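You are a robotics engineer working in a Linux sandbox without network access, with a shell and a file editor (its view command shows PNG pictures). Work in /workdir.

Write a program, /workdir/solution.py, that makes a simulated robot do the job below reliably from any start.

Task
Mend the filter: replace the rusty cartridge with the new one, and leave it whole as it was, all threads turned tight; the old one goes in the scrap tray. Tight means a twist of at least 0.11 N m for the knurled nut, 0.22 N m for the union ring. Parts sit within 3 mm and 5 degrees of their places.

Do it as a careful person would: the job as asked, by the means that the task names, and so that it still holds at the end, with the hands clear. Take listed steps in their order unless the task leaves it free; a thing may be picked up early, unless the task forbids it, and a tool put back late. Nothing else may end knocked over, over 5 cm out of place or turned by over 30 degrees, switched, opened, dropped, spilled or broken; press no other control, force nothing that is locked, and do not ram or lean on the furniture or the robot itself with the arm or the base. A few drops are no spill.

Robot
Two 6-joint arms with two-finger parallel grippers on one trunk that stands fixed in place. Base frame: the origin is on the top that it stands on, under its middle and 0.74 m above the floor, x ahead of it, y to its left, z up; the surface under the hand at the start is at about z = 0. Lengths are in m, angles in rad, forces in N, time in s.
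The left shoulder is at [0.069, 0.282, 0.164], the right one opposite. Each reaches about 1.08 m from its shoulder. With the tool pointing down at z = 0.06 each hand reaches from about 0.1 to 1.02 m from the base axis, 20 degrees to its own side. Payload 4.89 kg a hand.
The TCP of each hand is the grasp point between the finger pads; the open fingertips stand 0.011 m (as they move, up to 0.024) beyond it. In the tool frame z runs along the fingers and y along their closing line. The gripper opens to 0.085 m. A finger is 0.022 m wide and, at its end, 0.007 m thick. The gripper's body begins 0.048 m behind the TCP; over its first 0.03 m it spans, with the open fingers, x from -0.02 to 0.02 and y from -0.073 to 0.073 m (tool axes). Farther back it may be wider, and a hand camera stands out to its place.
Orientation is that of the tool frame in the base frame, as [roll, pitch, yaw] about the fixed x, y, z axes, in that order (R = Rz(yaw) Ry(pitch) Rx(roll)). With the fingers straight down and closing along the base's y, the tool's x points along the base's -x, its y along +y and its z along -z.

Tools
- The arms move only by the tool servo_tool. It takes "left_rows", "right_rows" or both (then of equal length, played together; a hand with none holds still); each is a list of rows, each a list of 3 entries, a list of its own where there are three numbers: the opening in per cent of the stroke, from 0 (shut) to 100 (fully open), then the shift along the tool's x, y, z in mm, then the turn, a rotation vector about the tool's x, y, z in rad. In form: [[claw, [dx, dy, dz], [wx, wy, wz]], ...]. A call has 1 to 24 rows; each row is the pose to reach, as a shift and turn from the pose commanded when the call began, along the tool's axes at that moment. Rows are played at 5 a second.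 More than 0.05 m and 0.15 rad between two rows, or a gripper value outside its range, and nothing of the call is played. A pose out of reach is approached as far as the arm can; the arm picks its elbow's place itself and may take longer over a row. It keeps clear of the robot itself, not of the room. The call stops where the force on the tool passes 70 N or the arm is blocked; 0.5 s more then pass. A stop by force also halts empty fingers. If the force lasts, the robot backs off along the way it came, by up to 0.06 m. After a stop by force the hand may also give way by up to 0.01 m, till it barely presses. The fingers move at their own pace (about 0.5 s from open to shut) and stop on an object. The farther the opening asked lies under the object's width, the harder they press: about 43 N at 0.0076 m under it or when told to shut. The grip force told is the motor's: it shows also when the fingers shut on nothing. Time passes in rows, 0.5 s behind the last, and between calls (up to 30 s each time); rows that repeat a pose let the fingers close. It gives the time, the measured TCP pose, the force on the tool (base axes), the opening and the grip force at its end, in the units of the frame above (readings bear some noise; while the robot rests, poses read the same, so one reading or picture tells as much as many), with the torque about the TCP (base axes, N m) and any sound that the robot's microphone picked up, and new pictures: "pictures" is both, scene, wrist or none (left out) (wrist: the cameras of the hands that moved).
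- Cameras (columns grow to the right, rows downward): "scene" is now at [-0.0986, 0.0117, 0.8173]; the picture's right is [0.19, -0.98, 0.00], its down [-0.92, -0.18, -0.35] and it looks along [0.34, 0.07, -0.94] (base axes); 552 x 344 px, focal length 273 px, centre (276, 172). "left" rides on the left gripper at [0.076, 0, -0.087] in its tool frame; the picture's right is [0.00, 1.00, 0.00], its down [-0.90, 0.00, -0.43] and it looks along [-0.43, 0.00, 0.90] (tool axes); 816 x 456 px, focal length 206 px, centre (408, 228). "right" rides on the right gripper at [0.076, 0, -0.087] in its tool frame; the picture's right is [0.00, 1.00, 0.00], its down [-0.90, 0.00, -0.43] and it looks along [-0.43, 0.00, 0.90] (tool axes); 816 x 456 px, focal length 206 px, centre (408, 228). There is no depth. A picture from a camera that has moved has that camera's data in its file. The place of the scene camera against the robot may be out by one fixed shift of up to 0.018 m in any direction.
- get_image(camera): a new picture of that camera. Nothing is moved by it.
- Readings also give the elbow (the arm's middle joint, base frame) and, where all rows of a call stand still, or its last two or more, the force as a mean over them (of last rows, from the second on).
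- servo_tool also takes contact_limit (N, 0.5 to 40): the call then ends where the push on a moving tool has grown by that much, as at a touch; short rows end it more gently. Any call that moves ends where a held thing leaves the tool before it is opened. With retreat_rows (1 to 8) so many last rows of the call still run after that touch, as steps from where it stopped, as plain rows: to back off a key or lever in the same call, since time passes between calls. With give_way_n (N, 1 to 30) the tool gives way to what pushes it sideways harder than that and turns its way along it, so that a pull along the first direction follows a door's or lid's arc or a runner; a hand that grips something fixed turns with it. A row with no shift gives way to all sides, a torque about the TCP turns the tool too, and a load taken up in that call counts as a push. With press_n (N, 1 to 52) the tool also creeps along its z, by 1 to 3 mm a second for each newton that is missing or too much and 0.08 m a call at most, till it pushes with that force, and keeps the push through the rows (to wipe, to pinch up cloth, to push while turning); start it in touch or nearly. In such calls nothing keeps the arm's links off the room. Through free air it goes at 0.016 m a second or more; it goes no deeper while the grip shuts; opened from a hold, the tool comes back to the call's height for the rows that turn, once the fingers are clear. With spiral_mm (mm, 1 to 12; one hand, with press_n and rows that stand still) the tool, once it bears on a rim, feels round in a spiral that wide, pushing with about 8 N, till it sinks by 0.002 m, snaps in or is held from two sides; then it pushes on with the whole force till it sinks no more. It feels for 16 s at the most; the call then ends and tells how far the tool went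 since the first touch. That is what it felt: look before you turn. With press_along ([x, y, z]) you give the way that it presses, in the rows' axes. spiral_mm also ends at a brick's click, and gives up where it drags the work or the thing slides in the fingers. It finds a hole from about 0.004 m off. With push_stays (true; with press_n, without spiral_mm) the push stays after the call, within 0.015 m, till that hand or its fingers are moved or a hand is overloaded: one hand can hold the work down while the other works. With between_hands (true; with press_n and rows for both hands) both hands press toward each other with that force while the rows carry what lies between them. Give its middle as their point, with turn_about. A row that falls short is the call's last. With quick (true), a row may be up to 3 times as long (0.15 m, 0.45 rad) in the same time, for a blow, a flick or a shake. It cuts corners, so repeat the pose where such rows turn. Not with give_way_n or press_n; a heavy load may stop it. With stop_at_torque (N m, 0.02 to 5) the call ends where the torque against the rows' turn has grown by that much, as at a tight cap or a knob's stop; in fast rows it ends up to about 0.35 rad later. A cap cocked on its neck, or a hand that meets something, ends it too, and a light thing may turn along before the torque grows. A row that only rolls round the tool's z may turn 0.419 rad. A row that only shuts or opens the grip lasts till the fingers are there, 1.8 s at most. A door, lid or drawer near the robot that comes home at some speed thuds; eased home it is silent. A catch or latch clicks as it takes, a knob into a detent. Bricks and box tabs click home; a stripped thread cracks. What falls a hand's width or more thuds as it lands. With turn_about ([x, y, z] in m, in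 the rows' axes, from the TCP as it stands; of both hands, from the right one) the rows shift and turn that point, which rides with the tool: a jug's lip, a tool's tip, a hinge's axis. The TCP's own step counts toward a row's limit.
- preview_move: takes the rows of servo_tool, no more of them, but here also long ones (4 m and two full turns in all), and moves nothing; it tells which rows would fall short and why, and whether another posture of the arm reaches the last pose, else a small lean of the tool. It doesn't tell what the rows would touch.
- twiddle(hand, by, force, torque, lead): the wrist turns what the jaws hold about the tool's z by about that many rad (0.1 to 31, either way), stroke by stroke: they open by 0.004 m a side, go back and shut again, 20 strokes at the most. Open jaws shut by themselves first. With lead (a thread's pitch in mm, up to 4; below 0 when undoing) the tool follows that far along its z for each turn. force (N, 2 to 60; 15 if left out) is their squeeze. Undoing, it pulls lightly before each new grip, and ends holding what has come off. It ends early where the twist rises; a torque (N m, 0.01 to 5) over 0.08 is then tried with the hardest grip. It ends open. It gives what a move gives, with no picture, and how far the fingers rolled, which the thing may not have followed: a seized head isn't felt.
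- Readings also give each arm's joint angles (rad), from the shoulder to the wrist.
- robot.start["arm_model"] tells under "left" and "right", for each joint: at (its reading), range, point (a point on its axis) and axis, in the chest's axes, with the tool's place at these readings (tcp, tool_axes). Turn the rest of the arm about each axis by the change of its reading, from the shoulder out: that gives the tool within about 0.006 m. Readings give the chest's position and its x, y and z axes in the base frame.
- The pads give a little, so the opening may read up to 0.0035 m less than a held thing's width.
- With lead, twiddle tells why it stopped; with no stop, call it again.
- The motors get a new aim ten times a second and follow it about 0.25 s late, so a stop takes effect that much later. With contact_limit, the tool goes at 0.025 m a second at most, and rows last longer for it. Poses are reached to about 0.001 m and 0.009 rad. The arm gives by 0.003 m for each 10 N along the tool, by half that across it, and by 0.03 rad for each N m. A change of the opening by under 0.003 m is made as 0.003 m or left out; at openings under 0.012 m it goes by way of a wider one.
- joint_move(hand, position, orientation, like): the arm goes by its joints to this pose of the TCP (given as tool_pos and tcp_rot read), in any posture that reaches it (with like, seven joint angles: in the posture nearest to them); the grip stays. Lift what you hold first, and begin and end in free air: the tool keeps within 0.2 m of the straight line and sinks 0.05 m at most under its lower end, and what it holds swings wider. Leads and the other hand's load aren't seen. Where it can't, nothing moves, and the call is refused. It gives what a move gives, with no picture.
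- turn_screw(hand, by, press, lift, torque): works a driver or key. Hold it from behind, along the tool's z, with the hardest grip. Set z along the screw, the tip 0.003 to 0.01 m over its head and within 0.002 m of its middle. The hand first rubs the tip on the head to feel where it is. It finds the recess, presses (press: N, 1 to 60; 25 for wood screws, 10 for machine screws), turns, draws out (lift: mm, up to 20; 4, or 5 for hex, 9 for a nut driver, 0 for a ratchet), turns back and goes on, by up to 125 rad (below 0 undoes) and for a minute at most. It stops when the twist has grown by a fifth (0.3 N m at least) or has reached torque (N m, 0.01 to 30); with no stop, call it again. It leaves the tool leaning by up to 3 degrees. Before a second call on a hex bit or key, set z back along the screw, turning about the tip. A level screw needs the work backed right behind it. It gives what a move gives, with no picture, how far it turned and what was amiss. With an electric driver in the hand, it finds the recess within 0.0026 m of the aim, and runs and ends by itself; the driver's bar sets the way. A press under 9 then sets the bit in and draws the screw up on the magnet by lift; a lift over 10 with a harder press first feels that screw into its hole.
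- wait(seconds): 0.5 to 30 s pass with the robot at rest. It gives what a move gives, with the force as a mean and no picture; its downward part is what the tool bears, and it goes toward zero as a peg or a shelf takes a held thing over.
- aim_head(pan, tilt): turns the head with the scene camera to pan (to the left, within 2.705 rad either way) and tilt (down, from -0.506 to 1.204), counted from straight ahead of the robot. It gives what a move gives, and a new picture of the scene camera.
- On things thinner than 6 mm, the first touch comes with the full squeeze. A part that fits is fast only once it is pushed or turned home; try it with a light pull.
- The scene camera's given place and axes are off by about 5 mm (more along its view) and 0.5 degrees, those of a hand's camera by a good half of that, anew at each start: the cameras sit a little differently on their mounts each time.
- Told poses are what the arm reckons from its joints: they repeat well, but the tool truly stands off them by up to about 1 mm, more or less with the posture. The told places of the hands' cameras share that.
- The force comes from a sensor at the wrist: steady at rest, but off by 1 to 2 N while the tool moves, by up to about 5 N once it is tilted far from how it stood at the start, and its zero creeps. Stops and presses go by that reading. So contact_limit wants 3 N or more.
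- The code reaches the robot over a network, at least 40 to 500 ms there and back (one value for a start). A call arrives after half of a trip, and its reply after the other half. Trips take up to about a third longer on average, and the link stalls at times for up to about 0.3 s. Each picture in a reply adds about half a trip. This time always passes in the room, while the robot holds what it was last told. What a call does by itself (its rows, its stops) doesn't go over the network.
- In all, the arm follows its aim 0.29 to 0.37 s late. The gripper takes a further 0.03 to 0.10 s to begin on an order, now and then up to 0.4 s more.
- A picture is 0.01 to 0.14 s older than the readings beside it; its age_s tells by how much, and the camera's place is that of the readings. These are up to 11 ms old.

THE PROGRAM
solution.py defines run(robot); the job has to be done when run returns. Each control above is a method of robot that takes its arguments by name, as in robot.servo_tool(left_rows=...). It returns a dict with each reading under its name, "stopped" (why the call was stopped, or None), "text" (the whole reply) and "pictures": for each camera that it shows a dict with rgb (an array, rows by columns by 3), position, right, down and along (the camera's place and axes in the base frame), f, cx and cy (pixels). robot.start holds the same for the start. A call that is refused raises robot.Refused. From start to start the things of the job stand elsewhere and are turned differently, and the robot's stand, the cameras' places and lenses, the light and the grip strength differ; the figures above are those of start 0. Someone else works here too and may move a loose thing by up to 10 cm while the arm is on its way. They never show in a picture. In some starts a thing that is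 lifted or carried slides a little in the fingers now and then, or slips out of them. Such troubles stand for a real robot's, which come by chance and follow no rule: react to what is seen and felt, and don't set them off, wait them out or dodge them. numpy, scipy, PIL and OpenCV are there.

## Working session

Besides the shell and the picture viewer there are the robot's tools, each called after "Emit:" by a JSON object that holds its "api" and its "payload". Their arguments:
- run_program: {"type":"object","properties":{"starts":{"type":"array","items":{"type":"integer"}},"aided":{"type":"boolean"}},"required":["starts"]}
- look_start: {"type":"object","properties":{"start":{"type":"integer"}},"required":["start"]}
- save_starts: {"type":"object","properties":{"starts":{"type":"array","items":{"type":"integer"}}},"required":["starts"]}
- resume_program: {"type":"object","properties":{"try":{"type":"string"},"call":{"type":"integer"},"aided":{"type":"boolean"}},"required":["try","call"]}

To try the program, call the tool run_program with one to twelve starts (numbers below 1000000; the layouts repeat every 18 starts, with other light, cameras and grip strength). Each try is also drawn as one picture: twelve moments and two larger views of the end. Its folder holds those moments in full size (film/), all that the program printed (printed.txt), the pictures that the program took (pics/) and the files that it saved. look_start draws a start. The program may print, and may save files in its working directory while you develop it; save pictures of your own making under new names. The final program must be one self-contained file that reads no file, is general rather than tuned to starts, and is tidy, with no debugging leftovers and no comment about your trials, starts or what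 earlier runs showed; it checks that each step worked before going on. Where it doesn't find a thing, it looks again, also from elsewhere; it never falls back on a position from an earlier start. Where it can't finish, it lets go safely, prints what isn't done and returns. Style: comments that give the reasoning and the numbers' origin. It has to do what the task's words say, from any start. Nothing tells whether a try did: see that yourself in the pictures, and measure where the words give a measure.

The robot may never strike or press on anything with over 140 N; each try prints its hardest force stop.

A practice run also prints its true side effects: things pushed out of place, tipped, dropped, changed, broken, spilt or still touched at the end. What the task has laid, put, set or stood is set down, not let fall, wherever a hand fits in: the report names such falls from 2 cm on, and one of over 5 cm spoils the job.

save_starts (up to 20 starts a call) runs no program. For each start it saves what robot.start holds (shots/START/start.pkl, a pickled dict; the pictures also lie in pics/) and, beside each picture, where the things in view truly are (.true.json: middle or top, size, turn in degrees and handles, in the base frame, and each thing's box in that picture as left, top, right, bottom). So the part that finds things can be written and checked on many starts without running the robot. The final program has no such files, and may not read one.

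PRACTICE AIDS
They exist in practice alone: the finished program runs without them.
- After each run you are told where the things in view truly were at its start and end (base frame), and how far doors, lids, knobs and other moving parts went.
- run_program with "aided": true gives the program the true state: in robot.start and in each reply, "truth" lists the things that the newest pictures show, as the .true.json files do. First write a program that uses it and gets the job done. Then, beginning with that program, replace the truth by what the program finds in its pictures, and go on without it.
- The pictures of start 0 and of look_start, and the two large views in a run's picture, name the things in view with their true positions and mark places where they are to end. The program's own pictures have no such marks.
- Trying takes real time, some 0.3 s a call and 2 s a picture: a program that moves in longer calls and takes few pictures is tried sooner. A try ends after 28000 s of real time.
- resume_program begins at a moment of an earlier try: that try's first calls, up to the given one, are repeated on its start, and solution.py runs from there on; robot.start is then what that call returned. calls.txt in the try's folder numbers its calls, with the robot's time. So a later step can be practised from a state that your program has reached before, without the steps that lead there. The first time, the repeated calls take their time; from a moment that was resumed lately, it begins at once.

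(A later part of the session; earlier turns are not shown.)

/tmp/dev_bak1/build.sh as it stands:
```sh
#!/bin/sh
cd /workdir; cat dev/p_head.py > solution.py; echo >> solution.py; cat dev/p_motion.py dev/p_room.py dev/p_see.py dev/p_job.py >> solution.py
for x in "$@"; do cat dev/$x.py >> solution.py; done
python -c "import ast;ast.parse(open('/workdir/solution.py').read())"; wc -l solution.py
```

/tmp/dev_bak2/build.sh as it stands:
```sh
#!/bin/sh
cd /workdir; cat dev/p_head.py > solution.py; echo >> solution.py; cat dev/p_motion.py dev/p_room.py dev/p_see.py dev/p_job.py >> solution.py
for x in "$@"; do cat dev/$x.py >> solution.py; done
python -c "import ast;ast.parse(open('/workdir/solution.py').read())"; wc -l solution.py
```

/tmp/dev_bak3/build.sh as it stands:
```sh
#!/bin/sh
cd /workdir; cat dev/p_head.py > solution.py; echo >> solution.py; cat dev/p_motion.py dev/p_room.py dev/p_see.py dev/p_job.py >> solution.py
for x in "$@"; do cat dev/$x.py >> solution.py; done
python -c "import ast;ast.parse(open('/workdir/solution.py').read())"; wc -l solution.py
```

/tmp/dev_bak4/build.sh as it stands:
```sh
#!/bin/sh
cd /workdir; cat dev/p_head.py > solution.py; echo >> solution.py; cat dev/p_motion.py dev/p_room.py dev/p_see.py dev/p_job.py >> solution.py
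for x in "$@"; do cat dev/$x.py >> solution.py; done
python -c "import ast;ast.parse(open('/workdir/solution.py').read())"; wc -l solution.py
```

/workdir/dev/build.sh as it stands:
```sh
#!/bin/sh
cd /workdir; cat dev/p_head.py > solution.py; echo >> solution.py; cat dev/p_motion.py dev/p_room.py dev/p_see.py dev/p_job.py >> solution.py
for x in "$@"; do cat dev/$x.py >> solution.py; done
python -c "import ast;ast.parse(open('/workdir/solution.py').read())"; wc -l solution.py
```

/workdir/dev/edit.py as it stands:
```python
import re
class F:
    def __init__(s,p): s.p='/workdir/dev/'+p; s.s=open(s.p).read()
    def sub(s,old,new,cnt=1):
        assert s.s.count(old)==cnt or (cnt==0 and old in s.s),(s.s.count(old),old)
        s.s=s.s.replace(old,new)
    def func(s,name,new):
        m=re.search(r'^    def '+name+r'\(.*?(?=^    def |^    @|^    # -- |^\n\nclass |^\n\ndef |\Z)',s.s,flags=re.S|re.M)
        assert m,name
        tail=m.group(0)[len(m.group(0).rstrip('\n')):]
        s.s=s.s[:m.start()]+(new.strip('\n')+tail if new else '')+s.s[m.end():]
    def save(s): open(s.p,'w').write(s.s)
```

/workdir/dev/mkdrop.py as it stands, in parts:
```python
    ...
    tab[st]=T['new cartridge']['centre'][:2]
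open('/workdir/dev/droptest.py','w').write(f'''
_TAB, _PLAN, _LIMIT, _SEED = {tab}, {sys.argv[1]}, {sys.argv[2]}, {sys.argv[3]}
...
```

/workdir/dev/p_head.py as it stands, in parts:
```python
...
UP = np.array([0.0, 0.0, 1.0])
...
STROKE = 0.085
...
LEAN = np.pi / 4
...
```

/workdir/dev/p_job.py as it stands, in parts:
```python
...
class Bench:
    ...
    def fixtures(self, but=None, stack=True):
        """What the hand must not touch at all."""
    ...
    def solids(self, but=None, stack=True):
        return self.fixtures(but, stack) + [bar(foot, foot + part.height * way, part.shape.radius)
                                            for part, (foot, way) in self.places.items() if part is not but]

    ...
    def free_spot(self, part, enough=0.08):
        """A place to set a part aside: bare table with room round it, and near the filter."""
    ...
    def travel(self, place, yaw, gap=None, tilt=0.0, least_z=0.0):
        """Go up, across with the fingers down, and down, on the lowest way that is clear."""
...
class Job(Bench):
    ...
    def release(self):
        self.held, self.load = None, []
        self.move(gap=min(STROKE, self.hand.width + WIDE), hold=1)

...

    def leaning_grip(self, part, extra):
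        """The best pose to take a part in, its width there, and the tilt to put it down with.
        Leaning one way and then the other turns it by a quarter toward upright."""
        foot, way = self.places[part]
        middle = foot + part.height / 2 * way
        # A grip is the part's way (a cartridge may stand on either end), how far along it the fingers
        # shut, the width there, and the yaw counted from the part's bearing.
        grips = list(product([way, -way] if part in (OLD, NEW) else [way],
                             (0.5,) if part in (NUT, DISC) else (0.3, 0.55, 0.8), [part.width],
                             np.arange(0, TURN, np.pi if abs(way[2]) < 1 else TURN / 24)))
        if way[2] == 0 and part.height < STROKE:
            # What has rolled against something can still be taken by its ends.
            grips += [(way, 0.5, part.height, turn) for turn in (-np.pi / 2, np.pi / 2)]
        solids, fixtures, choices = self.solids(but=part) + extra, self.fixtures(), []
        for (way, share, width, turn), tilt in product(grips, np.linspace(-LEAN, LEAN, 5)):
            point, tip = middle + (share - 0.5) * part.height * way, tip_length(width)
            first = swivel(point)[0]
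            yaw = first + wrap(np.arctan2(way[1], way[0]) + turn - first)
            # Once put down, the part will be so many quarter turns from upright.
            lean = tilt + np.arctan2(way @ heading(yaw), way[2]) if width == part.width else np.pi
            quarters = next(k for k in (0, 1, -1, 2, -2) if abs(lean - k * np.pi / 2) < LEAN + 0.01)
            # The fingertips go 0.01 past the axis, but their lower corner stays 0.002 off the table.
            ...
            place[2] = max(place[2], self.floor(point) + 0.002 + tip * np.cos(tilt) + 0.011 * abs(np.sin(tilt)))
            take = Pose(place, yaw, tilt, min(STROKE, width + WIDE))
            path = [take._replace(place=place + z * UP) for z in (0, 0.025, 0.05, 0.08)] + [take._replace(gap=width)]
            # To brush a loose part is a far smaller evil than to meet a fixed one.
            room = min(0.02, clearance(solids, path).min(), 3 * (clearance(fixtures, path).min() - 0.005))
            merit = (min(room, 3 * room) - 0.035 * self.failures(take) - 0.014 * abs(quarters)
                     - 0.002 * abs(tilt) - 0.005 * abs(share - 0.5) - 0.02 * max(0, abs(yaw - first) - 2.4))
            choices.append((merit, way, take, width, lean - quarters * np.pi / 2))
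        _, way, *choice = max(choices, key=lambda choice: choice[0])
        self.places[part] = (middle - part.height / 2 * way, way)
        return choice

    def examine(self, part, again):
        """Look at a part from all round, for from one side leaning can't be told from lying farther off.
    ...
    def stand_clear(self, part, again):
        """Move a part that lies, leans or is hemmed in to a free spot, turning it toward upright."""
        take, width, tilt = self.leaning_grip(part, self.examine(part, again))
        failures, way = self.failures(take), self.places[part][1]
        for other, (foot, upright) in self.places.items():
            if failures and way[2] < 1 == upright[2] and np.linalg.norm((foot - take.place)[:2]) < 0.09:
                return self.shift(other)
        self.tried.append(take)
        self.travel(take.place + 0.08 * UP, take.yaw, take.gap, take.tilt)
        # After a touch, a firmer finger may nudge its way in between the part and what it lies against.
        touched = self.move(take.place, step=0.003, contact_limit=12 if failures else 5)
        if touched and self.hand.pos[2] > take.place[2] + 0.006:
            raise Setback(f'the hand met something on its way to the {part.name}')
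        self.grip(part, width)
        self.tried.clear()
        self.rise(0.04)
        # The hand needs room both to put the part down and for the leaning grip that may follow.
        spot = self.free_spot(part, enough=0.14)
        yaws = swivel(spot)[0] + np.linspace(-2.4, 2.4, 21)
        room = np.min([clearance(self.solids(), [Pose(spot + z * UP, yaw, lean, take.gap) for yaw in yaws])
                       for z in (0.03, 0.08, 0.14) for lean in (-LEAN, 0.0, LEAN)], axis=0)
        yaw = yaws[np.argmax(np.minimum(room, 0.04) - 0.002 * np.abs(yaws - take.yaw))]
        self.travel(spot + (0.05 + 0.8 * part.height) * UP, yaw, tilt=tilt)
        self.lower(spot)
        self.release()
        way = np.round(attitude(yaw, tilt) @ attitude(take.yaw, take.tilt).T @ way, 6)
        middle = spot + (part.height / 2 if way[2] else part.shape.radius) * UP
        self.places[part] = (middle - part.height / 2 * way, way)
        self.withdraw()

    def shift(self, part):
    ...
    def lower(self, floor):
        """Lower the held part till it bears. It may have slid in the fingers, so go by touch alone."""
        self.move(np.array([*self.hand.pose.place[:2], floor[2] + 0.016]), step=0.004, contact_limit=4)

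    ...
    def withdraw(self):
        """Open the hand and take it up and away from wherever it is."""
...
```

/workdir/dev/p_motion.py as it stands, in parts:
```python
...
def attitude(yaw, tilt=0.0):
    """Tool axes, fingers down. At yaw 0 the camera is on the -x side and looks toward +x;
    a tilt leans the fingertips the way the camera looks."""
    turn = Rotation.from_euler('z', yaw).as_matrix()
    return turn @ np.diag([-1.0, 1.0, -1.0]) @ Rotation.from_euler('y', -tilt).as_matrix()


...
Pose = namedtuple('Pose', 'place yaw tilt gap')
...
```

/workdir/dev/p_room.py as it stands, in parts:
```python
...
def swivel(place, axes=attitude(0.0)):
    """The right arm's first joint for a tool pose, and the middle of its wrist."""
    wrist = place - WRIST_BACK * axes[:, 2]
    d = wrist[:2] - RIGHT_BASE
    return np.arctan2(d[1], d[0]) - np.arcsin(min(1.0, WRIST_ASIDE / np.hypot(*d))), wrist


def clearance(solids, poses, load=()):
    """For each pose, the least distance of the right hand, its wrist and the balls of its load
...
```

```bash
cd /workdir/dev && mkdir -p /tmp/dev_bak5 && cp *.py /tmp/dev_bak5/ && sed -n 800,812p p_job.py && cat > /tmp/e1.py <<'EOF'
import sys
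sys.path.insert(0,'/workdir/dev')
from edit import F
f=F('p_job.py')
f.sub('''    def leaning_grip(self, part, extra):
        """The best pose to take a part in, its width there, and the tilt to put it down with.
        Leaning one way and then the other turns it by a quarter toward upright."""
        foot, way = self.places[part]
        middle = foot + part.height / 2 * way
''','''    def leaning_grip(self, part, middle, way, extra=()):
        """The best grip on a part: (merit, the part's way, pose, width, tilt to put it down with).
        Leaning one way and then the other turns it by a quarter toward upright."""
''')
f.sub("solids, fixtures, choices = self.solids(but=part) + extra, self.fixtures(), []",
      "solids, fixtures, choices = [*self.solids(but=part), *extra], self.fixtures(), []")
f.sub('''        _, way, *choice = max(choices, key=lambda choice: choice[0])
        self.places[part] = (middle - part.height / 2 * way, way)
        return choice
''','''        return max(choices, key=lambda choice: choice[0])
''')
f.sub('''        take, width, tilt = self.leaning_grip(part, self.examine(part, again))
        failures, way = self.failures(take), self.places[part][1]
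''','''        ring = self.examine(part, again)
        foot, way = self.places[part]
        middle = foot + part.height / 2 * way
        _, way, take, width, tilt = self.leaning_grip(part, middle, way, ring)
        self.places[part], failures = (middle - part.height / 2 * way, way), self.failures(take)
''')
f.sub('''        # The hand needs room both to put the part down and for the leaning grip that may follow.
        spot = self.free_spot(part, enough=0.14)
        yaws = swivel(spot)[0] + np.linspace(-2.4, 2.4, 21)
        room = np.min([clearance(self.solids(), [Pose(spot + z * UP, yaw, lean, take.gap) for yaw in yaws])
                       for z in (0.03, 0.08, 0.14) for lean in (-LEAN, 0.0, LEAN)], axis=0)
        yaw = yaws[np.argmax(np.minimum(room, 0.04) - 0.002 * np.abs(yaws - take.yaw))]
        self.travel(spot + (0.05 + 0.8 * part.height) * UP, yaw, tilt=tilt)
        self.lower(spot)
        self.release()
        way = np.round(attitude(yaw, tilt) @ attitude(take.yaw, take.tilt).T @ way, 6)
        middle = spot + (part.height / 2 if way[2] else part.shape.radius) * UP
        self.places[part] = (middle - part.height / 2 * way, way)
        self.withdraw()
''','''        self.put_down(part, way @ attitude(take.yaw, take.tilt), tilt)

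    def put_down(self, part, held_way, tilt):
        """Put a part down with a leaning hand, turned so that there is room for the grip that follows."""
        spot, choices = self.free_spot(part, enough=0.14), []
        for yaw in swivel(spot)[0] + np.linspace(-2.4, 2.4, 13):
            way = np.round(attitude(yaw, tilt) @ held_way, 6)
            middle = spot + (part.height / 2 if way[2] else part.shape.radius) * UP
            room = clearance(self.solids(), [Pose(spot + z * UP, yaw, tilt, STROKE) for z in (0.03, 0.08, 0.14)]).min()
            merit = min(0.04, room, 3 * room) + (0 if way[2] else self.leaning_grip(part, middle, way)[0])
            choices.append((merit - 0.001 * abs(yaw - self.hand.pose.yaw), yaw, middle, way))
        _, yaw, middle, way = max(choices, key=lambda choice: choice[0])
        self.travel(spot + (0.05 + 0.8 * part.height) * UP, yaw, tilt=tilt)
        self.lower(spot)
        self.release()
        self.places[part] = (middle - part.height / 2 * way, way)
        self.withdraw()
''')
f.save()
EOF
python /tmp/e1.py && grep -n "leaning_grip" *.py && cat mkdrop.py && cat droptest.py | head -60 && cat shim.py
```

```text
    for index, (text, *step) in enumerate(steps):
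        try:
            job.attempt(*step)
        except Stuck as reason:
            print(f'Giving up: {reason}. Not done: ' + '; '.join(left[0] for left in steps[index:]) + '.')
            try:
                job.let_go()
            except Setback as trouble:
                print(f'The hand could not be taken clear: {trouble}.')
            return
        print(f'Done: {text}.')
p_job.py:340:    def leaning_grip(self, part, middle, way, extra=()):
p_job.py:391:        _, way, take, width, tilt = self.leaning_grip(part, middle, way, ring)
p_job.py:414:            merit = min(0.04, room, 3 * room) + (0 if way[2] else self.leaning_grip(part, middle, way)[0])
shim.py:91:_trace(Job, 'leaning_grip', quiet=True); _trace(None, 'seek_glass', lambda out, *a: _log('  = glass err', _f(out[0] - _ST['truth']['filter bowl']['centre'])), True)
import json,sys
# mkdrop.py "{layout: part}" limit seed -> dev/droptest.py : drops one part over and over, to test the recovery
tab={}
for st in range(18):
    T={t['name']:t for t in json.load(open(f'/workdir/shots/{st}/pics/000_scene.true.json'))['things']}
    tab[st]=T['new cartridge']['centre'][:2]
open('/workdir/dev/droptest.py','w').write(f'''
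_TAB, _PLAN, _LIMIT, _SEED = {tab}, {sys.argv[1]}, {sys.argv[2]}, {sys.argv[3]}
def _run(robot):
    c = [t for t in robot.start['truth'] if t['name'] == 'new cartridge'][0]['centre'][:2]
    layout = min(_TAB, key=lambda k: np.hypot(_TAB[k][0] - c[0], _TAB[k][1] - c[1]))
    mode = _PLAN[layout]; rng = np.random.default_rng(layout + 100 * _SEED)
    part = dict(new=NEW, bowl=BOWL, nut=NUT, flip=NUT, disc=DISC, rusty=OLD)[mode]
    job = Job(robot); globals()['print'] = lambda *a, **k: _print(*a, **k) if k else (_log('>>', *a), _ST.setdefault('sb', []).append(f'#{{_ST["n"]}} ' + str(a[0])[9:60]))
    job.park_left_arm(); job.attempt(job.survey)
    for p in (BOWL, NUT, DISC, OLD)[:dict(new=0, bowl=1, nut=2, flip=2, disc=3, rusty=4)[mode]]: job.attempt(job.remove, p)
    def true():
        t = _ST['truth']['filter bowl' if part is BOWL else _NAMES[part.name]]
        return f'{{_f(t["centre"], d=0)}} tilt {{t["tilt"]}}' + (f' ring {{_f(_ST["truth"]["union ring"]["centre"], d=0)}} {{_ST["truth"]["union ring"]["tilt"]}}' if part is BOWL else '')
    def take():
        if part in job.seated: job.remove(part)
        job.fetch(part); job.slide(part)
    try:
        if mode == 'flip':
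            job.places[NUT] = (job.places[NUT][0] + NUT.height * UP, -UP)
            job.attempt(take); _print('flipped', _ST['n'], true(), _ST.pop('sb', ''))
            job.rise(0.03); job.set_aside(NUT)
            job.attempt(job.install, NUT); _print('installed', _ST['n'], true(), _ST.pop('sb', ''))
            return
        job.attempt(take); t0 = _ST['t']
        while _ST['t'] < t0 + _LIMIT:
            job.rise(0.03)
            go, frac = job.go, rng.uniform(0.2, 0.95)
            def drop(poses, **o):
                k = int(frac * len(poses)); _log('INJECT drop at row', k, _f(poses[k].place))
                poses = [p._replace(gap=part.width + 0.02) if k <= i <= k + 1 else p for i, p in enumerate(poses[:k + 2])]
                return go(poses + [poses[-1]] * 3 + [poses[-1]._replace(gap=part.width - 0.01)] * 2, **o)
            job.go = drop
            try: job.travel(job.over_rod(part, 0.012 + overlap(part)), job.best_yaw(part, job.axis + part.seat * UP)[0])
            except Setback: pass
            del job.go
            n, t = _ST['n'], _ST['t']
            job.attempt(job.recover); fell = true()
            job.attempt(take)
            _print(f'#{{n}} {{mode}} fell', fell, f'-> {{_ST["t"] - t:.0f}}s', true()[-9:], _ST.pop('sb', ''))
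        job.rise(0.03); job.set_aside(part)
    except Stuck as e:
        _print(f'#{{_ST["n"]}} STUCK', e, true(), _ST.pop('sb', ''))
''')

_TAB, _PLAN, _LIMIT, _SEED = {0: [0.227, -0.025], 1: [0.139, -0.001], 2: [0.285, 0.224], 3: [0.277, -0.047], 4: [0.257, 0.015], 5: [0.054, -0.092], 6: [0.196, -0.003], 7: [0.121, 0.226], 8: [0.292, 0.163], 9: [0.256, 0.18], 10: [0.118, 0.159], 11: [0.067, -0.095], 12: [0.048, 0.163], 13: [0.216, -0.094], 14: [0.283, -0.035], 15: [0.078, 0.138], 16: [0.077, 0.067], 17: [0.282, 0.066]}, {0:'bowl',3:'bowl',4:'bowl',6:'bowl',15:'bowl',5:'bowl',12:'bowl',16:'nut',7:'bowl',17:'rusty',1:'bowl',10:'new'}, 400, 3
def _run(robot):
    c = [t for t in robot.start['truth'] if t['name'] == 'new cartridge'][0]['centre'][:2]
    layout = min(_TAB, key=lambda k: np.hypot(_TAB[k][0] - c[0], _TAB[k][1] - c[1]))
    mode = _PLAN[layout]; rng = np.random.default_rng(layout + 100 * _SEED)
    part = dict(new=NEW, bowl=BOWL, nut=NUT, flip=NUT, disc=DISC, rusty=OLD)[mode]
    job = Job(robot); globals()['print'] = lambda *a, **k: _print(*a, **k) if k else (_log('>>', *a), _ST.setdefault('sb', []).append(f'#{_ST["n"]} ' + str(a[0])[9:60]))
    job.park_left_arm(); job.attempt(job.survey)
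    for p in (BOWL, NUT, DISC, OLD)[:dict(new=0, bowl=1, nut=2, flip=2, disc=3, rusty=4)[mode]]: job.attempt(job.remove, p)
    def true():
        t = _ST['truth']['filter bowl' if part is BOWL else _NAMES[part.name]]
        return f'{_f(t["centre"], d=0)} tilt {t["tilt"]}' + (f' ring {_f(_ST["truth"]["union ring"]["centre"], d=0)} {_ST["truth"]["union ring"]["tilt"]}' if part is BOWL else '')
    def take():
        if part in job.seated: job.remove(part)
        job.fetch(part); job.slide(part)
    try:
        if mode == 'flip':
            job.places[NUT] = (job.places[NUT][0] + NUT.height * UP, -UP)
            job.attempt(take); _print('flipped', _ST['n'], true(), _ST.pop('sb', ''))
            job.rise(0.03); job.set_aside(NUT)
            job.attempt(job.install, NUT); _print('installed', _ST['n'], true(), _ST.pop('sb', ''))
            return
        job.attempt(take); t0 = _ST['t']
        while _ST['t'] < t0 + _LIMIT:
            job.rise(0.03)
            go, frac = job.go, rng.uniform(0.2, 0.95)
            def drop(poses, **o):
                k = int(frac * len(poses)); _log('INJECT drop at row', k, _f(poses[k].place))
                poses = [p._replace(gap=part.width + 0.02) if k <= i <= k + 1 else p for i, p in enumerate(poses[:k + 2])]
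                return go(poses + [poses[-1]] * 3 + [poses[-1]._replace(gap=part.width - 0.01)] * 2, **o)
            job.go = drop
            try: job.travel(job.over_rod(part, 0.012 + overlap(part)), job.best_yaw(part, job.axis + part.seat * UP)[0])
            except Setback: pass
            del job.go
            n, t = _ST['n'], _ST['t']
            job.attempt(job.recover); fell = true()
            job.attempt(take)
            _print(f'#{n} {mode} fell', fell, f'-> {_ST["t"] - t:.0f}s', true()[-9:], _ST.pop('sb', ''))
        job.rise(0.03); job.set_aside(part)
    except Stuck as e:
        _print(f'#{_ST["n"]} STUCK', e, true(), _ST.pop('sb', ''))


# ======================= DEV SHIM (not in the final program) =======================
import pickle as _pk, traceback as _tb, time as _time, functools as _ft
np.set_printoptions(precision=4, suppress=True, linewidth=200)
_LOG = open('log.txt', 'w')
_ST = {'n': 0, 'depth': 0, 't': 0.0, 'truth': {}, 'pic': 0}
_NAMES = {'bowl': 'union ring', 'knurled nut': 'knurled nut', 'end disc': 'end disc', 'rusty cartridge': 'rusty cartridge', 'new cartridge': 'new cartridge'}
def _log(*a):
    print('  ' * _ST['depth'] + ' '.join(str(x) for x in a), file=_LOG, flush=True)
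def _f(v, k=1000, d=1):
    return '[' + ' '.join(f'{k * x:.{d}f}' for x in v) + ']'
def _short(a):
    if isinstance(a, (Part, Thread)): return a.name
    if isinstance(a, View): return f'view{getattr(a, "no", "")}'
    if isinstance(a, np.ndarray): return _f(a.ravel()[:4])
    if isinstance(a, (float, np.floating)): return f'{a:.4f}'
    if isinstance(a, Shape): return a.colour
    if isinstance(a, (list, tuple)): return '(' + ','.join(_short(x) for x in a[:6]) + ')'
    if callable(a): return 'f'
    return str(a)[:40]
class _Logged:
    def __init__(self, robot):
        self._r, self.start, self.Refused = robot, robot.start, robot.Refused
        self._rec = open('replies.pkl', 'wb')
        self._save(robot.start)
    def _save(self, r):
        for t in r.get('truth') or []: _ST['truth'][t['name']] = dict(t, at=_ST['n'])
        _pk.dump({k: ({c: {a: b for a, b in p.items() if a != 'rgb'} for c, p in v.items()} if k == 'pictures' and v else v) for k, v in r.items()}, self._rec)
        self._rec.flush()
    def __getattr__(self, name):
        fn = getattr(self._r, name)
        def call(**k):
            try:
                r = fn(**k)
            except self.Refused as e:
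                _log('REFUSED', name, e, k); raise
            _ST['n'] += 1
            self._save(r)
            if name == 'get_image':
                _ST['pic'] += 1
                _log(f'#{_ST["n"]} picture {_ST["pic"]}')
                return r
            h = 'left' if 'left_rows' in k else 'right'
            rows = k.get(h + '_rows') or []
            opts = {a: (round(b, 3) if isinstance(b, float) else b) for a, b in k.items() if not a.endswith('_rows')}
            R = Rotation.from_euler('xyz', r[h + '_tcp_rot']).as_matrix()
            sound = [l for l in r['text'].split('\n') if 'sound' in l.lower() or 'heard' in l.lower()]
            _log(f'#{_ST["n"]} t{r["time"]:.1f} {h[0]}{len(rows)} {opts or ""} p{_f(r[h + "_tool_pos"])} yaw{np.arctan2(-R[0, 1], R[1, 1]):.3f} tilt{np.arccos(min(1, -R[2, 2])):.3f} w{1000 * r[h + "_grip_width"]:.1f}/{r[h + "_grip_force"]:.0f}',
                 f'F{_f(r.get(h + "_mean force") or r[h + "_contact_force"], 1)} Tz{r[h + "_ft_torque"][2]:.3f}', r['stopped'] or '', *sound)
            _ST['t'] = r['time']
            return r
        return call
def _trace(cls, name, after=None, quiet=False):
    fn = getattr(cls, name) if cls else globals()[name]
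    @_ft.wraps(fn)
    def wrapped(*a, **k):
        text = f'{name}(' + ', '.join([_short(x) for x in a[1 if cls else 0:]] + [f'{p}={_short(q)}' for p, q in k.items()]) + ')'
        if not quiet: _log(text)
        _ST['depth'] += not quiet; c = _time.process_time()
        try:
            out = fn(*a, **k)
        except (Setback, Stuck) as e:
            if not getattr(e, 'told', False): _log('!!', type(e).__name__, e); e.told = True
            raise
        finally:
            _ST['depth'] -= not quiet
        c = _time.process_time() - c
        if out is not None or quiet: _log((text if quiet else f'{name}') + ' ->', _short(out), f'cpu{c:.1f}' if c > 0.5 and quiet else '')
        if after: after(out, *a, **k)
        return out
    setattr(cls, name, wrapped) if cls else globals().__setitem__(name, wrapped)
def _after_locate(out, job, part, *a, **k):
    t = _ST['truth'].get(_NAMES[part.name])
    if out:
        foot, way = job.places[part]
        c = foot + way * part.shape.height / 2
        _log('  =', part.name, _f(c), f'{out:.2f}', '' if way[2] == 1 else f'LYING {_f(way, 1, 2)}', f'err {_f(c - t["centre"])} (truth#{t["at"]} tilt {t["tilt"]})' if t else '')
def _after_axis(out, job, *a, **k):
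    t = _ST['truth'].get('rusty cartridge')
    _log('  = axis', _f(job.axis), 'mount', _f(job.camera.mount), f'err {_f(job.axis[:2] - t["centre"][:2])}' if t else '')
def _after_tray(out, job, *a, **k):
    t = _ST['truth'].get('scrap tray')
    if out: _log('  = tray', _f(job.tray[:2]), f'{np.degrees(job.tray[2]):.0f}', f'err {_f(job.tray[:2] - (t.get("top") or t["centre"])[:2])} yaw {t["yaw"]}' if t else '')
_look = Bench.look
def _look2(self):
    v = _look(self); v.no = _ST['pic']; return v
Bench.look = _look2
for _n in ('travel', 'park_left_arm', 'survey', 'take_stock'): _trace(Bench, _n)
for _n in ('free_spot', 'on_filter', 'see_ports'): _trace(Bench, _n, quiet=True)
_trace(Job, 'leaning_grip', quiet=True); _trace(None, 'seek_glass', lambda out, *a: _log('  = glass err', _f(out[0] - _ST['truth']['filter bowl']['centre'])), True)
_trace(Bench, 'centre_on_filter', _after_axis); _trace(Bench, 'locate', _after_locate, True); _trace(Bench, 'see_tray', _after_tray, True)
for _n in ('fetch', 'stand_clear', 'draw_off', 'start_nut', 'check_on_filter', 'lower', 'leave_standing', 'set_aside', 'scrap', 'lift_off', 'slide', 'put_on', 'approach', 'withdraw', 'is_fast',
           'undo', 'torque_up', 'do_up', 'remove', 'install', 'see_scrap', 'finish', 'recover', 'let_go'):
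    if hasattr(Job, _n): _trace(Job, _n)
for _n in ('seek_leaflet', 'seek_tray'): _trace(None, _n, quiet=True)
_seek = seek
def seek(*a, **k):
    out = _seek(*a, **k)
    if out[0] > 0.2 and a[3][2] > 0.99 and len(a[1]) > 1: _log('  seek', a[1][0][0].colour, f'{out[0]:.2f}', _f(out[1]))
    return out
_turn = Job.turn
def _turn2(self, thread, *a, **k):
    out = _turn(self, thread, *a, **k)
    _log(f'    undone {self.undone[thread.name]:.2f} twist {self.hand.twist(self.axis):.3f}')
    return out
Job.turn = _turn2
_tq = Job.torque_up
def _tq2(self, thread):
    out = _tq(self, thread); _log(f'    zero after {self.hand.twist(self.axis):.3f}'); return out
Job.torque_up = _tq2
_onf = Bench.on_filter
def _onf2(self, part, view):
    m = view.match; sc = []
    view.match = lambda *a: (sc.append(m(*a)), sc[-1])[1]
    out = _onf(self, part, view); del view.match; _log(f'    score {sc[0].max():.2f}'); return out
Bench.on_filter = _onf2
_run, _print = run, print
def run(robot):
    def quiet_print(*a, **k):
        if k: return _print(*a, **k)
        _log('>>', *a)
        if not str(a[0]).startswith('Done'): _print(f'#{_ST["n"]}', *a)
    globals()['print'] = quiet_print
    try:
        _run(_Logged(robot))
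    except Exception:
        _log(_tb.format_exc()); _print(_tb.format_exc()[-700:])
    _print(f'end #{_ST["n"]} t={_ST["t"]:.0f}')
```

```bash
cd /workdir && dev/build.sh shim
```

```text
1507 solution.py
```

Emit:
{"api": "run_program", "payload": {"starts": [57,58,59,60,61,62,63,64,65,66,67,70], "aided": true}}

```text
start 57: the program ran to its end; ended at 802 s after 341 calls; force stops 0; side effects: none; picture: runs/027_start57/film.png
truly, at the start (base frame, m): new cartridge middle [0.277, -0.047, 0.038], turned -71.0 degrees; end disc middle [0.19, 0.15, 0.15], turned -90.0 degrees; filter bowl middle [0.19, 0.15, 0.122], turned -90.0 degrees; knurled nut middle [0.19, 0.15, 0.161], turned -90.0 degrees; union ring middle [0.19, 0.15, 0.065], turned -90.0 degrees; rusty cartridge middle [0.19, 0.15, 0.109], turned -90.0 degrees; scrap tray top [0.21, -0.18, 0.004], turned -90.0 degrees; leaflet middle [0.409, 0.264, 0.133], turned -109.0 degrees
truly, at the end (base frame, m): new cartridge middle [0.191, 0.15, 0.108], turned -71.0 degrees; end disc middle [0.19, 0.15, 0.15], turned -89.0 degrees; filter bowl middle [0.191, 0.15, 0.122], turned -90.0 degrees; knurled nut middle [0.19, 0.15, 0.161], turned 22.0 degrees; union ring middle [0.19, 0.15, 0.065], turned -67.0 degrees; rusty cartridge middle [0.211, -0.178, 0.042], turned -91.0 degrees; scrap tray top [0.21, -0.18, 0.004], turned -90.0 degrees; scrap tray middle [0.21, -0.18, 0.013], turned -90.0 degrees
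end #341 t=802

start 58: the program ran to its end; ended at 793 s after 370 calls; force stops 0; side effects: none; picture: runs/027_start58/film.png
truly, at the start (base frame, m): new cartridge middle [0.257, 0.015, 0.038], turned -138.0 degrees; end disc middle [0.19, 0.1, 0.15], turned -90.0 degrees; filter bowl middle [0.19, 0.1, 0.122], turned -90.0 degrees; knurled nut middle [0.19, 0.1, 0.161], turned -90.0 degrees; union ring middle [0.19, 0.1, 0.065], turned -90.0 degrees; rusty cartridge middle [0.19, 0.1, 0.109], turned -90.0 degrees; scrap tray top [0.137, -0.104, 0.004], turned 2.0 degrees; leaflet middle [0.412, 0.178, 0.133], turned -85.0 degrees
truly, at the end (base frame, m): new cartridge middle [0.19, 0.099, 0.108], turned -136.0 degrees; end disc middle [0.191, 0.1, 0.15], turned -91.0 degrees; filter bowl middle [0.19, 0.1, 0.122], turned -91.0 degrees; knurled nut middle [0.19, 0.1, 0.161], turned 29.0 degrees; union ring middle [0.19, 0.1, 0.065], turned -88.0 degrees; rusty cartridge middle [0.135, -0.109, 0.042], turned -101.0 degrees; scrap tray middle [0.137, -0.104, 0.013], turned 2.0 degrees; leaflet middle [0.412, 0.178, 0.133], turned -85.0 degrees
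end #370 t=793

start 59: the program ran to its end; ended at 694 s after 338 calls; force stops 0; side effects: none; picture: runs/027_start59/film.png
truly, at the start (base frame, m): new cartridge middle [0.054, -0.092, 0.038], turned 110.0 degrees; end disc middle [0.19, 0.05, 0.15], turned -90.0 degrees; filter bowl middle [0.19, 0.05, 0.122], turned -90.0 degrees; knurled nut middle [0.19, 0.05, 0.161], turned -90.0 degrees; union ring middle [0.19, 0.05, 0.065], turned -90.0 degrees; rusty cartridge middle [0.19, 0.05, 0.109], turned -90.0 degrees; scrap tray top [0.21, -0.28, 0.004], turned -90.0 degrees; leaflet middle [0.505, 0.078, 0.133], turned -75.0 degrees
truly, at the end (base frame, m): new cartridge middle [0.19, 0.049, 0.108], turned 111.0 degrees; end disc middle [0.19, 0.05, 0.15], turned -90.0 degrees; filter bowl middle [0.19, 0.05, 0.122], turned -90.0 degrees; knurled nut middle [0.19, 0.05, 0.161], turned 13.0 degrees; union ring middle [0.19, 0.05, 0.065], turned -54.0 degrees; rusty cartridge middle [0.233, -0.277, 0.042], turned -102.0 degrees; scrap tray top [0.21, -0.28, 0.004], turned -90.0 degrees; scrap tray middle [0.21, -0.28, 0.013], turned -90.0 degrees; leaflet middle [0.505, 0.078, 0.133], turned -75.0 degrees
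end #338 t=694

start 60: the program ran to its end; ended at 768 s after 389 calls; force stops 0; side effects: none; picture: runs/027_start60/film.png
truly, at the start (base frame, m): new cartridge middle [0.197, -0.003, 0.038], turned -21.0 degrees; end disc middle [0.19, 0.15, 0.15], turned -90.0 degrees; filter bowl middle [0.19, 0.15, 0.122], turned -90.0 degrees; knurled nut middle [0.19, 0.15, 0.161], turned -90.0 degrees; union ring middle [0.19, 0.15, 0.065], turned -90.0 degrees; rusty cartridge middle [0.19, 0.15, 0.109], turned -90.0 degrees; scrap tray top [0.165, -0.129, 0.004], turned 158.0 degrees; leaflet middle [0.479, 0.145, 0.133], turned -71.0 degrees
truly, at the end (base frame, m): new cartridge middle [0.19, 0.15, 0.108], turned -12.0 degrees; end disc middle [0.19, 0.15, 0.15], turned -80.0 degrees; filter bowl middle [0.19, 0.15, 0.122], turned -90.0 degrees; knurled nut middle [0.19, 0.15, 0.161], turned 19.0 degrees; union ring middle [0.19, 0.15, 0.065], turned -68.0 degrees; rusty cartridge middle [0.167, -0.127, 0.042], turned -82.0 degrees; scrap tray top [0.165, -0.129, 0.004], turned 159.0 degrees; scrap tray middle [0.165, -0.129, 0.013], turned 159.0 degrees; leaflet middle [0.479, 0.145, 0.133], turned -71.0 degrees
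end #389 t=768

start 61: the program ran to its end; ended at 1793 s after 812 calls; force stops 0; side effects: none; picture: runs/027_start61/film.png
truly, at the start (base frame, m): new cartridge middle [0.121, 0.226, 0.038], turned -33.0 degrees; end disc middle [0.09, 0.15, 0.15], turned -90.0 degrees; filter bowl middle [0.09, 0.15, 0.122], turned -90.0 degrees; knurled nut middle [0.09, 0.15, 0.161], turned -90.0 degrees; union ring middle [0.09, 0.15, 0.065], turned -90.0 degrees; rusty cartridge middle [0.09, 0.15, 0.109], turned -90.0 degrees; scrap tray top [0.153, -0.035, 0.004], turned -167.0 degrees; leaflet middle [0.397, 0.116, 0.133], turned -90.0 degrees; scrap tray middle [0.153, -0.035, 0.013], turned -167.0 degrees
truly, at the end (base frame, m): new cartridge middle [0.09, 0.15, 0.108], turned -163.0 degrees; end disc middle [0.09, 0.15, 0.15], turned -92.0 degrees; filter bowl middle [0.09, 0.15, 0.122], turned -90.0 degrees; knurled nut middle [0.09, 0.15, 0.161], turned -63.0 degrees; union ring middle [0.09, 0.15, 0.065], turned -62.0 degrees; rusty cartridge middle [0.152, -0.035, 0.042], turned -75.0 degrees; scrap tray top [0.153, -0.035, 0.004], turned -167.0 degrees; scrap tray middle [0.153, -0.035, 0.013], turned -167.0 degrees; leaflet middle [0.397, 0.116, 0.133], turned -90.0 degrees
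#233 Setback: the knurled nut does not take the thread.
#270 Setback: the fingers did not close on the knurled nut.
#351 Setback: the knurled nut does not take the thread.
#461 Setback: the knurled nut does not take the thread.
#572 Setback: the knurled nut does not take the thread.
end #812 t=1793

start 62: the program ran to its end; ended at 966 s after 472 calls; force stops 0; side effects: none; picture: runs/027_start62/film.png
truly, at the start (base frame, m): new cartridge middle [0.292, 0.163, 0.038], turned 134.0 degrees; end disc middle [0.19, 0.15, 0.15], turned -90.0 degrees; filter bowl middle [0.19, 0.15, 0.122], turned -90.0 degrees; knurled nut middle [0.19, 0.15, 0.161], turned -90.0 degrees; union ring middle [0.19, 0.15, 0.065], turned -90.0 degrees; rusty cartridge middle [0.19, 0.15, 0.109], turned -90.0 degrees; scrap tray top [0.21, -0.18, 0.004], turned -90.0 degrees; leaflet middle [0.48, 0.231, 0.133], turned -88.0 degrees
truly, at the end (base frame, m): new cartridge middle [0.189, 0.15, 0.108], turned 131.0 degrees; end disc middle [0.19, 0.151, 0.15], turned -90.0 degrees; filter bowl middle [0.19, 0.15, 0.122], turned -89.0 degrees; knurled nut middle [0.19, 0.15, 0.161], turned 18.0 degrees; union ring middle [0.19, 0.15, 0.065], turned -53.0 degrees; rusty cartridge middle [0.212, -0.181, 0.042], turned -75.0 degrees; scrap tray top [0.21, -0.18, 0.004], turned -90.0 degrees; scrap tray middle [0.21, -0.18, 0.013], turned -90.0 degrees
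#211 Setback: the knurled nut does not take the thread.
#280 Setback: the knurled nut does not take the thread.
end #472 t=965

start 63: the program ran to its end; ended at 1032 s after 460 calls; force stops 0; side effects: none; picture: runs/027_start63/film.png
truly, at the start (base frame, m): new cartridge middle [0.256, 0.18, 0.038], turned 127.0 degrees; end disc middle [0.19, 0.15, 0.15], turned -90.0 degrees; filter bowl middle [0.19, 0.15, 0.122], turned -90.0 degrees; knurled nut middle [0.19, 0.15, 0.161], turned -90.0 degrees; union ring middle [0.19, 0.15, 0.065], turned -90.0 degrees; rusty cartridge middle [0.19, 0.15, 0.109], turned -90.0 degrees; scrap tray top [0.21, -0.18, 0.004], turned -90.0 degrees; leaflet middle [0.488, 0.229, 0.133], turned -98.0 degrees
truly, at the end (base frame, m): new cartridge middle [0.19, 0.149, 0.108], turned 48.0 degrees; end disc middle [0.191, 0.15, 0.15], turned -90.0 degrees; filter bowl middle [0.19, 0.15, 0.122], turned -85.0 degrees; knurled nut middle [0.19, 0.15, 0.161], turned 22.0 degrees; union ring middle [0.19, 0.15, 0.065], turned -69.0 degrees; rusty cartridge middle [0.211, -0.18, 0.042], turned -81.0 degrees; scrap tray top [0.21, -0.18, 0.004], turned -90.0 degrees; scrap tray middle [0.21, -0.18, 0.013], turned -90.0 degrees
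#124 Setback: the bowl does not come off.
#223 Setback: the new cartridge has slipped from the fingers.
#244 Setback: the new cartridge has slipped from the fingers.
end #460 t=1032

start 64: the program ran to its end; ended at 735 s after 357 calls; force stops 0; side effects: none; picture: runs/027_start64/film.png
truly, at the start (base frame, m): new cartridge middle [0.118, 0.159, 0.038], turned -134.0 degrees; end disc middle [0.19, 0.15, 0.15], turned -90.0 degrees; filter bowl middle [0.19, 0.15, 0.122], turned -90.0 degrees; knurled nut middle [0.19, 0.15, 0.161], turned -90.0 degrees; union ring middle [0.19, 0.15, 0.065], turned -90.0 degrees; rusty cartridge middle [0.19, 0.15, 0.109], turned -90.0 degrees; scrap tray top [0.21, -0.18, 0.004], turned -90.0 degrees; leaflet middle [0.453, 0.219, 0.133], turned -93.0 degrees
truly, at the end (base frame, m): new cartridge middle [0.19, 0.149, 0.108], turned -53.0 degrees; end disc middle [0.19, 0.151, 0.15], turned -90.0 degrees; filter bowl middle [0.19, 0.15, 0.122], turned -90.0 degrees; knurled nut middle [0.19, 0.15, 0.161], turned 20.0 degrees; union ring middle [0.19, 0.15, 0.065], turned -50.0 degrees; rusty cartridge middle [0.211, -0.176, 0.042], turned -90.0 degrees; scrap tray top [0.21, -0.18, 0.004], turned -90.0 degrees; scrap tray middle [0.21, -0.18, 0.013], turned -90.0 degrees; leaflet middle [0.453, 0.219, 0.133], turned -93.0 degrees
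end #357 t=734

start 65: the program ran to its end; ended at 713 s after 361 calls; force stops 0; side effects: none; picture: runs/027_start65/film.png
truly, at the start (base frame, m): new cartridge middle [0.067, -0.095, 0.038], turned -63.0 degrees; end disc middle [0.19, 0.05, 0.15], turned -90.0 degrees; filter bowl middle [0.19, 0.05, 0.122], turned -90.0 degrees; knurled nut middle [0.19, 0.05, 0.161], turned -90.0 degrees; union ring middle [0.19, 0.05, 0.065], turned -90.0 degrees; rusty cartridge middle [0.19, 0.05, 0.109], turned -90.0 degrees; scrap tray top [0.21, -0.28, 0.004], turned -90.0 degrees; leaflet middle [0.441, -0.028, 0.133], turned -74.0 degrees
truly, at the end (base frame, m): new cartridge middle [0.19, 0.05, 0.108], turned -58.0 degrees; end disc middle [0.19, 0.05, 0.15], turned -117.0 degrees; filter bowl middle [0.19, 0.05, 0.122], turned -90.0 degrees; knurled nut middle [0.19, 0.05, 0.161], turned 160.0 degrees; union ring middle [0.19, 0.05, 0.065], turned -59.0 degrees; rusty cartridge middle [0.205, -0.245, 0.042], turned -98.0 degrees; scrap tray top [0.21, -0.28, 0.004], turned -90.0 degrees; leaflet middle [0.441, -0.028, 0.133], turned -74.0 degrees; scrap tray middle [0.21, -0.28, 0.013], turned -90.0 degrees
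#178 Setback: the end disc has slipped from the fingers.
end #361 t=713

start 66: the program ran to its end; ended at 707 s after 343 calls; force stops 0; side effects: none; picture: runs/027_start66/film.png
truly, at the start (base frame, m): new cartridge middle [0.048, 0.163, 0.038], turned -155.0 degrees; end disc middle [0.19, 0.15, 0.15], turned -90.0 degrees; filter bowl middle [0.19, 0.15, 0.122], turned -90.0 degrees; knurled nut middle [0.19, 0.15, 0.161], turned -90.0 degrees; union ring middle [0.19, 0.15, 0.065], turned -90.0 degrees; rusty cartridge middle [0.19, 0.15, 0.109], turned -90.0 degrees; scrap tray top [0.169, -0.105, 0.004], turned 91.0 degrees; leaflet middle [0.447, 0.17, 0.133], turned -106.0 degrees
truly, at the end (base frame, m): new cartridge middle [0.189, 0.15, 0.108], turned -159.0 degrees; end disc middle [0.189, 0.15, 0.15], turned -90.0 degrees; filter bowl middle [0.19, 0.15, 0.122], turned -90.0 degrees; knurled nut middle [0.19, 0.15, 0.161], turned 22.0 degrees; union ring middle [0.19, 0.15, 0.065], turned -51.0 degrees; rusty cartridge middle [0.169, -0.108, 0.042], turned -85.0 degrees; scrap tray top [0.169, -0.105, 0.004], turned 91.0 degrees; scrap tray middle [0.169, -0.105, 0.013], turned 91.0 degrees; leaflet middle [0.447, 0.17, 0.133], turned -106.0 degrees
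end #343 t=707

start 67: the program ran to its end; ended at 717 s after 334 calls; force stops 0; side effects: none; picture: runs/027_start67/film.png
truly, at the start (base frame, m): new cartridge middle [0.216, -0.094, 0.038], turned 38.0 degrees; end disc middle [0.19, 0.1, 0.15], turned -90.0 degrees; filter bowl middle [0.19, 0.1, 0.122], turned -90.0 degrees; knurled nut middle [0.19, 0.1, 0.161], turned -90.0 degrees; union ring middle [0.19, 0.1, 0.065], turned -90.0 degrees; rusty cartridge middle [0.19, 0.1, 0.109], turned -90.0 degrees; scrap tray top [0.21, -0.23, 0.004], turned -90.0 degrees; leaflet middle [0.434, 0.057, 0.133], turned -106.0 degrees
truly, at the end (base frame, m): new cartridge middle [0.189, 0.1, 0.108], turned 47.0 degrees; end disc middle [0.19, 0.099, 0.15], turned -41.0 degrees; filter bowl middle [0.19, 0.1, 0.122], turned -91.0 degrees; knurled nut middle [0.19, 0.1, 0.161], turned 15.0 degrees; union ring middle [0.19, 0.1, 0.065], turned -46.0 degrees; rusty cartridge middle [0.204, -0.226, 0.042], turned -100.0 degrees; scrap tray top [0.21, -0.23, 0.004], turned -90.0 degrees; leaflet middle [0.434, 0.057, 0.133], turned -106.0 degrees; scrap tray middle [0.21, -0.23, 0.013], turned -90.0 degrees
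end #334 t=717

start 70: the program ran to its end; ended at 741 s after 335 calls; force stops 0; side effects: none; picture: runs/027_start70/film.png
truly, at the start (base frame, m): new cartridge middle [0.078, 0.067, 0.038], turned 69.0 degrees; end disc middle [0.14, 0.15, 0.15], turned -90.0 degrees; filter bowl middle [0.14, 0.15, 0.122], turned -90.0 degrees; knurled nut middle [0.14, 0.15, 0.161], turned -90.0 degrees; union ring middle [0.14, 0.15, 0.065], turned -90.0 degrees; rusty cartridge middle [0.14, 0.15, 0.109], turned -90.0 degrees; scrap tray top [0.13, -0.077, 0.004], turned 83.0 degrees; leaflet middle [0.395, 0.267, 0.133], turned -69.0 degrees
truly, at the end (base frame, m): new cartridge middle [0.14, 0.149, 0.108], turned 43.0 degrees; end disc middle [0.14, 0.15, 0.15], turned -103.0 degrees; filter bowl middle [0.14, 0.15, 0.122], turned -90.0 degrees; knurled nut middle [0.14, 0.15, 0.161], turned 21.0 degrees; union ring middle [0.14, 0.15, 0.065], turned -71.0 degrees; rusty cartridge middle [0.129, -0.074, 0.042], turned -91.0 degrees; scrap tray top [0.13, -0.077, 0.004], turned 83.0 degrees; scrap tray middle [0.13, -0.077, 0.013], turned 83.0 degrees
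end #335 t=741
```

```bash
cd /workdir && cat dev/lg.sh && ls runs/027_start62 && dev/lg.sh 027_start62 190 215 190 | head -70
```

```text
#!/bin/sh
# lg.sh run from to  : compact log between call numbers
awk -v a="$2" -v b="$3" '{ if (match($0,/#[0-9]+ /) && $1 ~ /^#/) n=substr($1,2)+0; if (n>=a && n<=b) print }' /workdir/runs/$1/log.txt | sed "s/tilt0.00[0-9] //; s/^ *//; s/{'quick': True}/Q/; s/{'contact_limit': \([0-9]*\)}/CL\1/; s/{'stop_at_torque': \([0-9.]*\)}/ST\1/; s/stopped in row \([0-9]*\) (right hand): /STOP\1 /; s/the force on the tool //" | grep -v '^travel\|^withdraw' | cut -c1-${4:-130}
calls.txt
film
film.png
log.txt
pics
printed.txt
replies.pkl
solution.py
#190 t400.6 r1  p[389.6 -79.6 26.3] yaw1.658 w44.3/0 F[0.1 -0.1 -0.3] Tz0.000 
#191 t401.6 r1  p[389.6 -79.6 26.3] yaw1.658 w44.3/0 F[0.2 -0.1 -0.4] Tz0.000 
#192 t402.7 r1  p[390.7 -79.5 25.9] yaw1.658 w44.3/0 F[-0.1 0.1 -0.6] Tz-0.010 
#193 t403.9 r1  p[390.1 -78.8 25.8] yaw1.658 w44.3/0 F[0.0 0.1 -0.5] Tz0.000 
#194 t405.0 r1  p[390.1 -78.9 25.9] yaw1.658 w44.3/0 F[0.2 0.0 -0.4] Tz0.000 
#195 t406.5 r2  p[390.1 -78.9 25.9] yaw1.658 w22.4/26 F[-0.2 -0.1 -0.7] Tz0.010 
slide(knurled nut)
#196 picture 32
slide -> -0.0015 
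#197 t407.9 r1  p[390.1 -79.1 56.2] yaw1.658 w22.4/26 F[0.1 0.0 -1.2] Tz0.020 
#198 t411.3 r12 Q p[188.9 150.9 212.8] yaw-2.313 w22.4/26 F[0.1 -0.6 -1.0] Tz-0.010 
slide(knurled nut)
#199 picture 33
slide -> 0.0006 
#200 t412.8 r1  p[190.1 150.7 203.2] yaw-2.314 w22.4/26 F[0.1 -0.2 -0.8] Tz0.030 
#201 t415.0 r9 CL4 p[190.2 150.5 188.6] yaw-2.314 w22.4/26 F[-0.2 -1.9 -0.2] Tz0.000 STOP8 changed by as much as was asked; the commanded pose now lies on the row's line, as far along as the
start_nut(0.0020)
#202 t418.7 r14 ST0.18 p[190.0 150.7 188.6] yaw-1.730 w22.4/26 F[-0.3 -0.7 -1.2] Tz0.000 
undone 5.09 twist -0.000
is_fast()
#203 t420.0 r2  p[189.9 150.6 193.6] yaw-1.730 w22.4/26 F[-0.1 0.1 -1.0] Tz-0.010 
#204 t421.1 r1  p[190.2 150.6 188.4] yaw-1.730 w22.4/25 F[0.2 -0.5 -0.9] Tz0.030 
is_fast -> False 
start_nut -> False 
draw_off(knurled nut)
#205 t423.2 r5 CL12 p[189.4 151.3 214.6] yaw-1.730 w22.4/26 F[0.6 0.0 -1.3] Tz0.000 
set_aside(knurled nut)
free_spot(knurled nut) -> [310.0 120.0 0.0] 
#206 t427.8 r18 Q p[310.2 119.7 72.8] yaw2.046 w21.9/26 F[0.0 -0.1 -0.8] Tz0.010 
#207 picture 34
lower([310.0 120.0 0.0])
#208 t431.6 r14 CL4 p[310.3 120.4 27.1] yaw2.055 w21.9/27 F[-0.1 0.0 -0.4] Tz0.010 STOP14 changed by as much as was asked; the commanded pose now lies on the row's line, as far along as the 
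leave_standing(knurled nut, [310.0 120.0 0.0])
#209 t433.1 r2  p[310.3 120.4 27.1] yaw2.055 w43.5/0 F[0.0 0.0 -0.6] Tz0.010 
#210 picture 35
#211 t434.9 r3  p[310.2 120.2 106.4] yaw2.055 w43.5/0 F[0.1 -0.3 -0.8] Tz0.000 
locate(knurled nut, view35, near=[310.3 120.4 0.0]) -> 1.0000 
= knurled nut [309.9 121.7 6.0] 1.00  err [-0.1 1.7 0.0] (truth#211 tilt 0)
!! Setback the knurled nut does not take the thread
>> Setback: the knurled nut does not take the thread.
recover()
#212 t436.9 r5  p[310.2 120.3 250.4] yaw2.053 w43.5/0 F[0.0 0.0 -1.0] Tz0.000 
#213 t437.9 r1  p[310.3 120.5 250.4] yaw2.055 w43.5/0 F[-0.2 0.1 -1.0] Tz0.000 
take_stock()
#214 t439.6 r4 Q p[189.8 151.6 240.5] yaw1.571 w60.5/0 F[0.4 -0.2 -0.8] Tz0.010 
#215 picture 36
on_filter(end disc, view36) -> True 
score 1.00
locate(bowl, view36, least=0.5000) -> 1.0238 
= bowl [291.2 -0.9 9.0] 1.02  err [2.2 1.1 0.0] (truth#215 tilt 0)
locate(rusty cartridge, view36, least=0.5000) -> 0.5244 cpu1.0
= rusty cartridge [190.2 122.2 45.5] 0.52  err [-21.8 303.2 3.5] (truth#215 tilt 0)
locate(knurled nut, view36, least=0.5000) -> 1.0000 
= knurled nut [315.1 123.5 6.0] 1.00 LYING [-0.00 -0.00 -1.00] err [5.1 3.5 0.0] (truth#215 tilt 0)
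```

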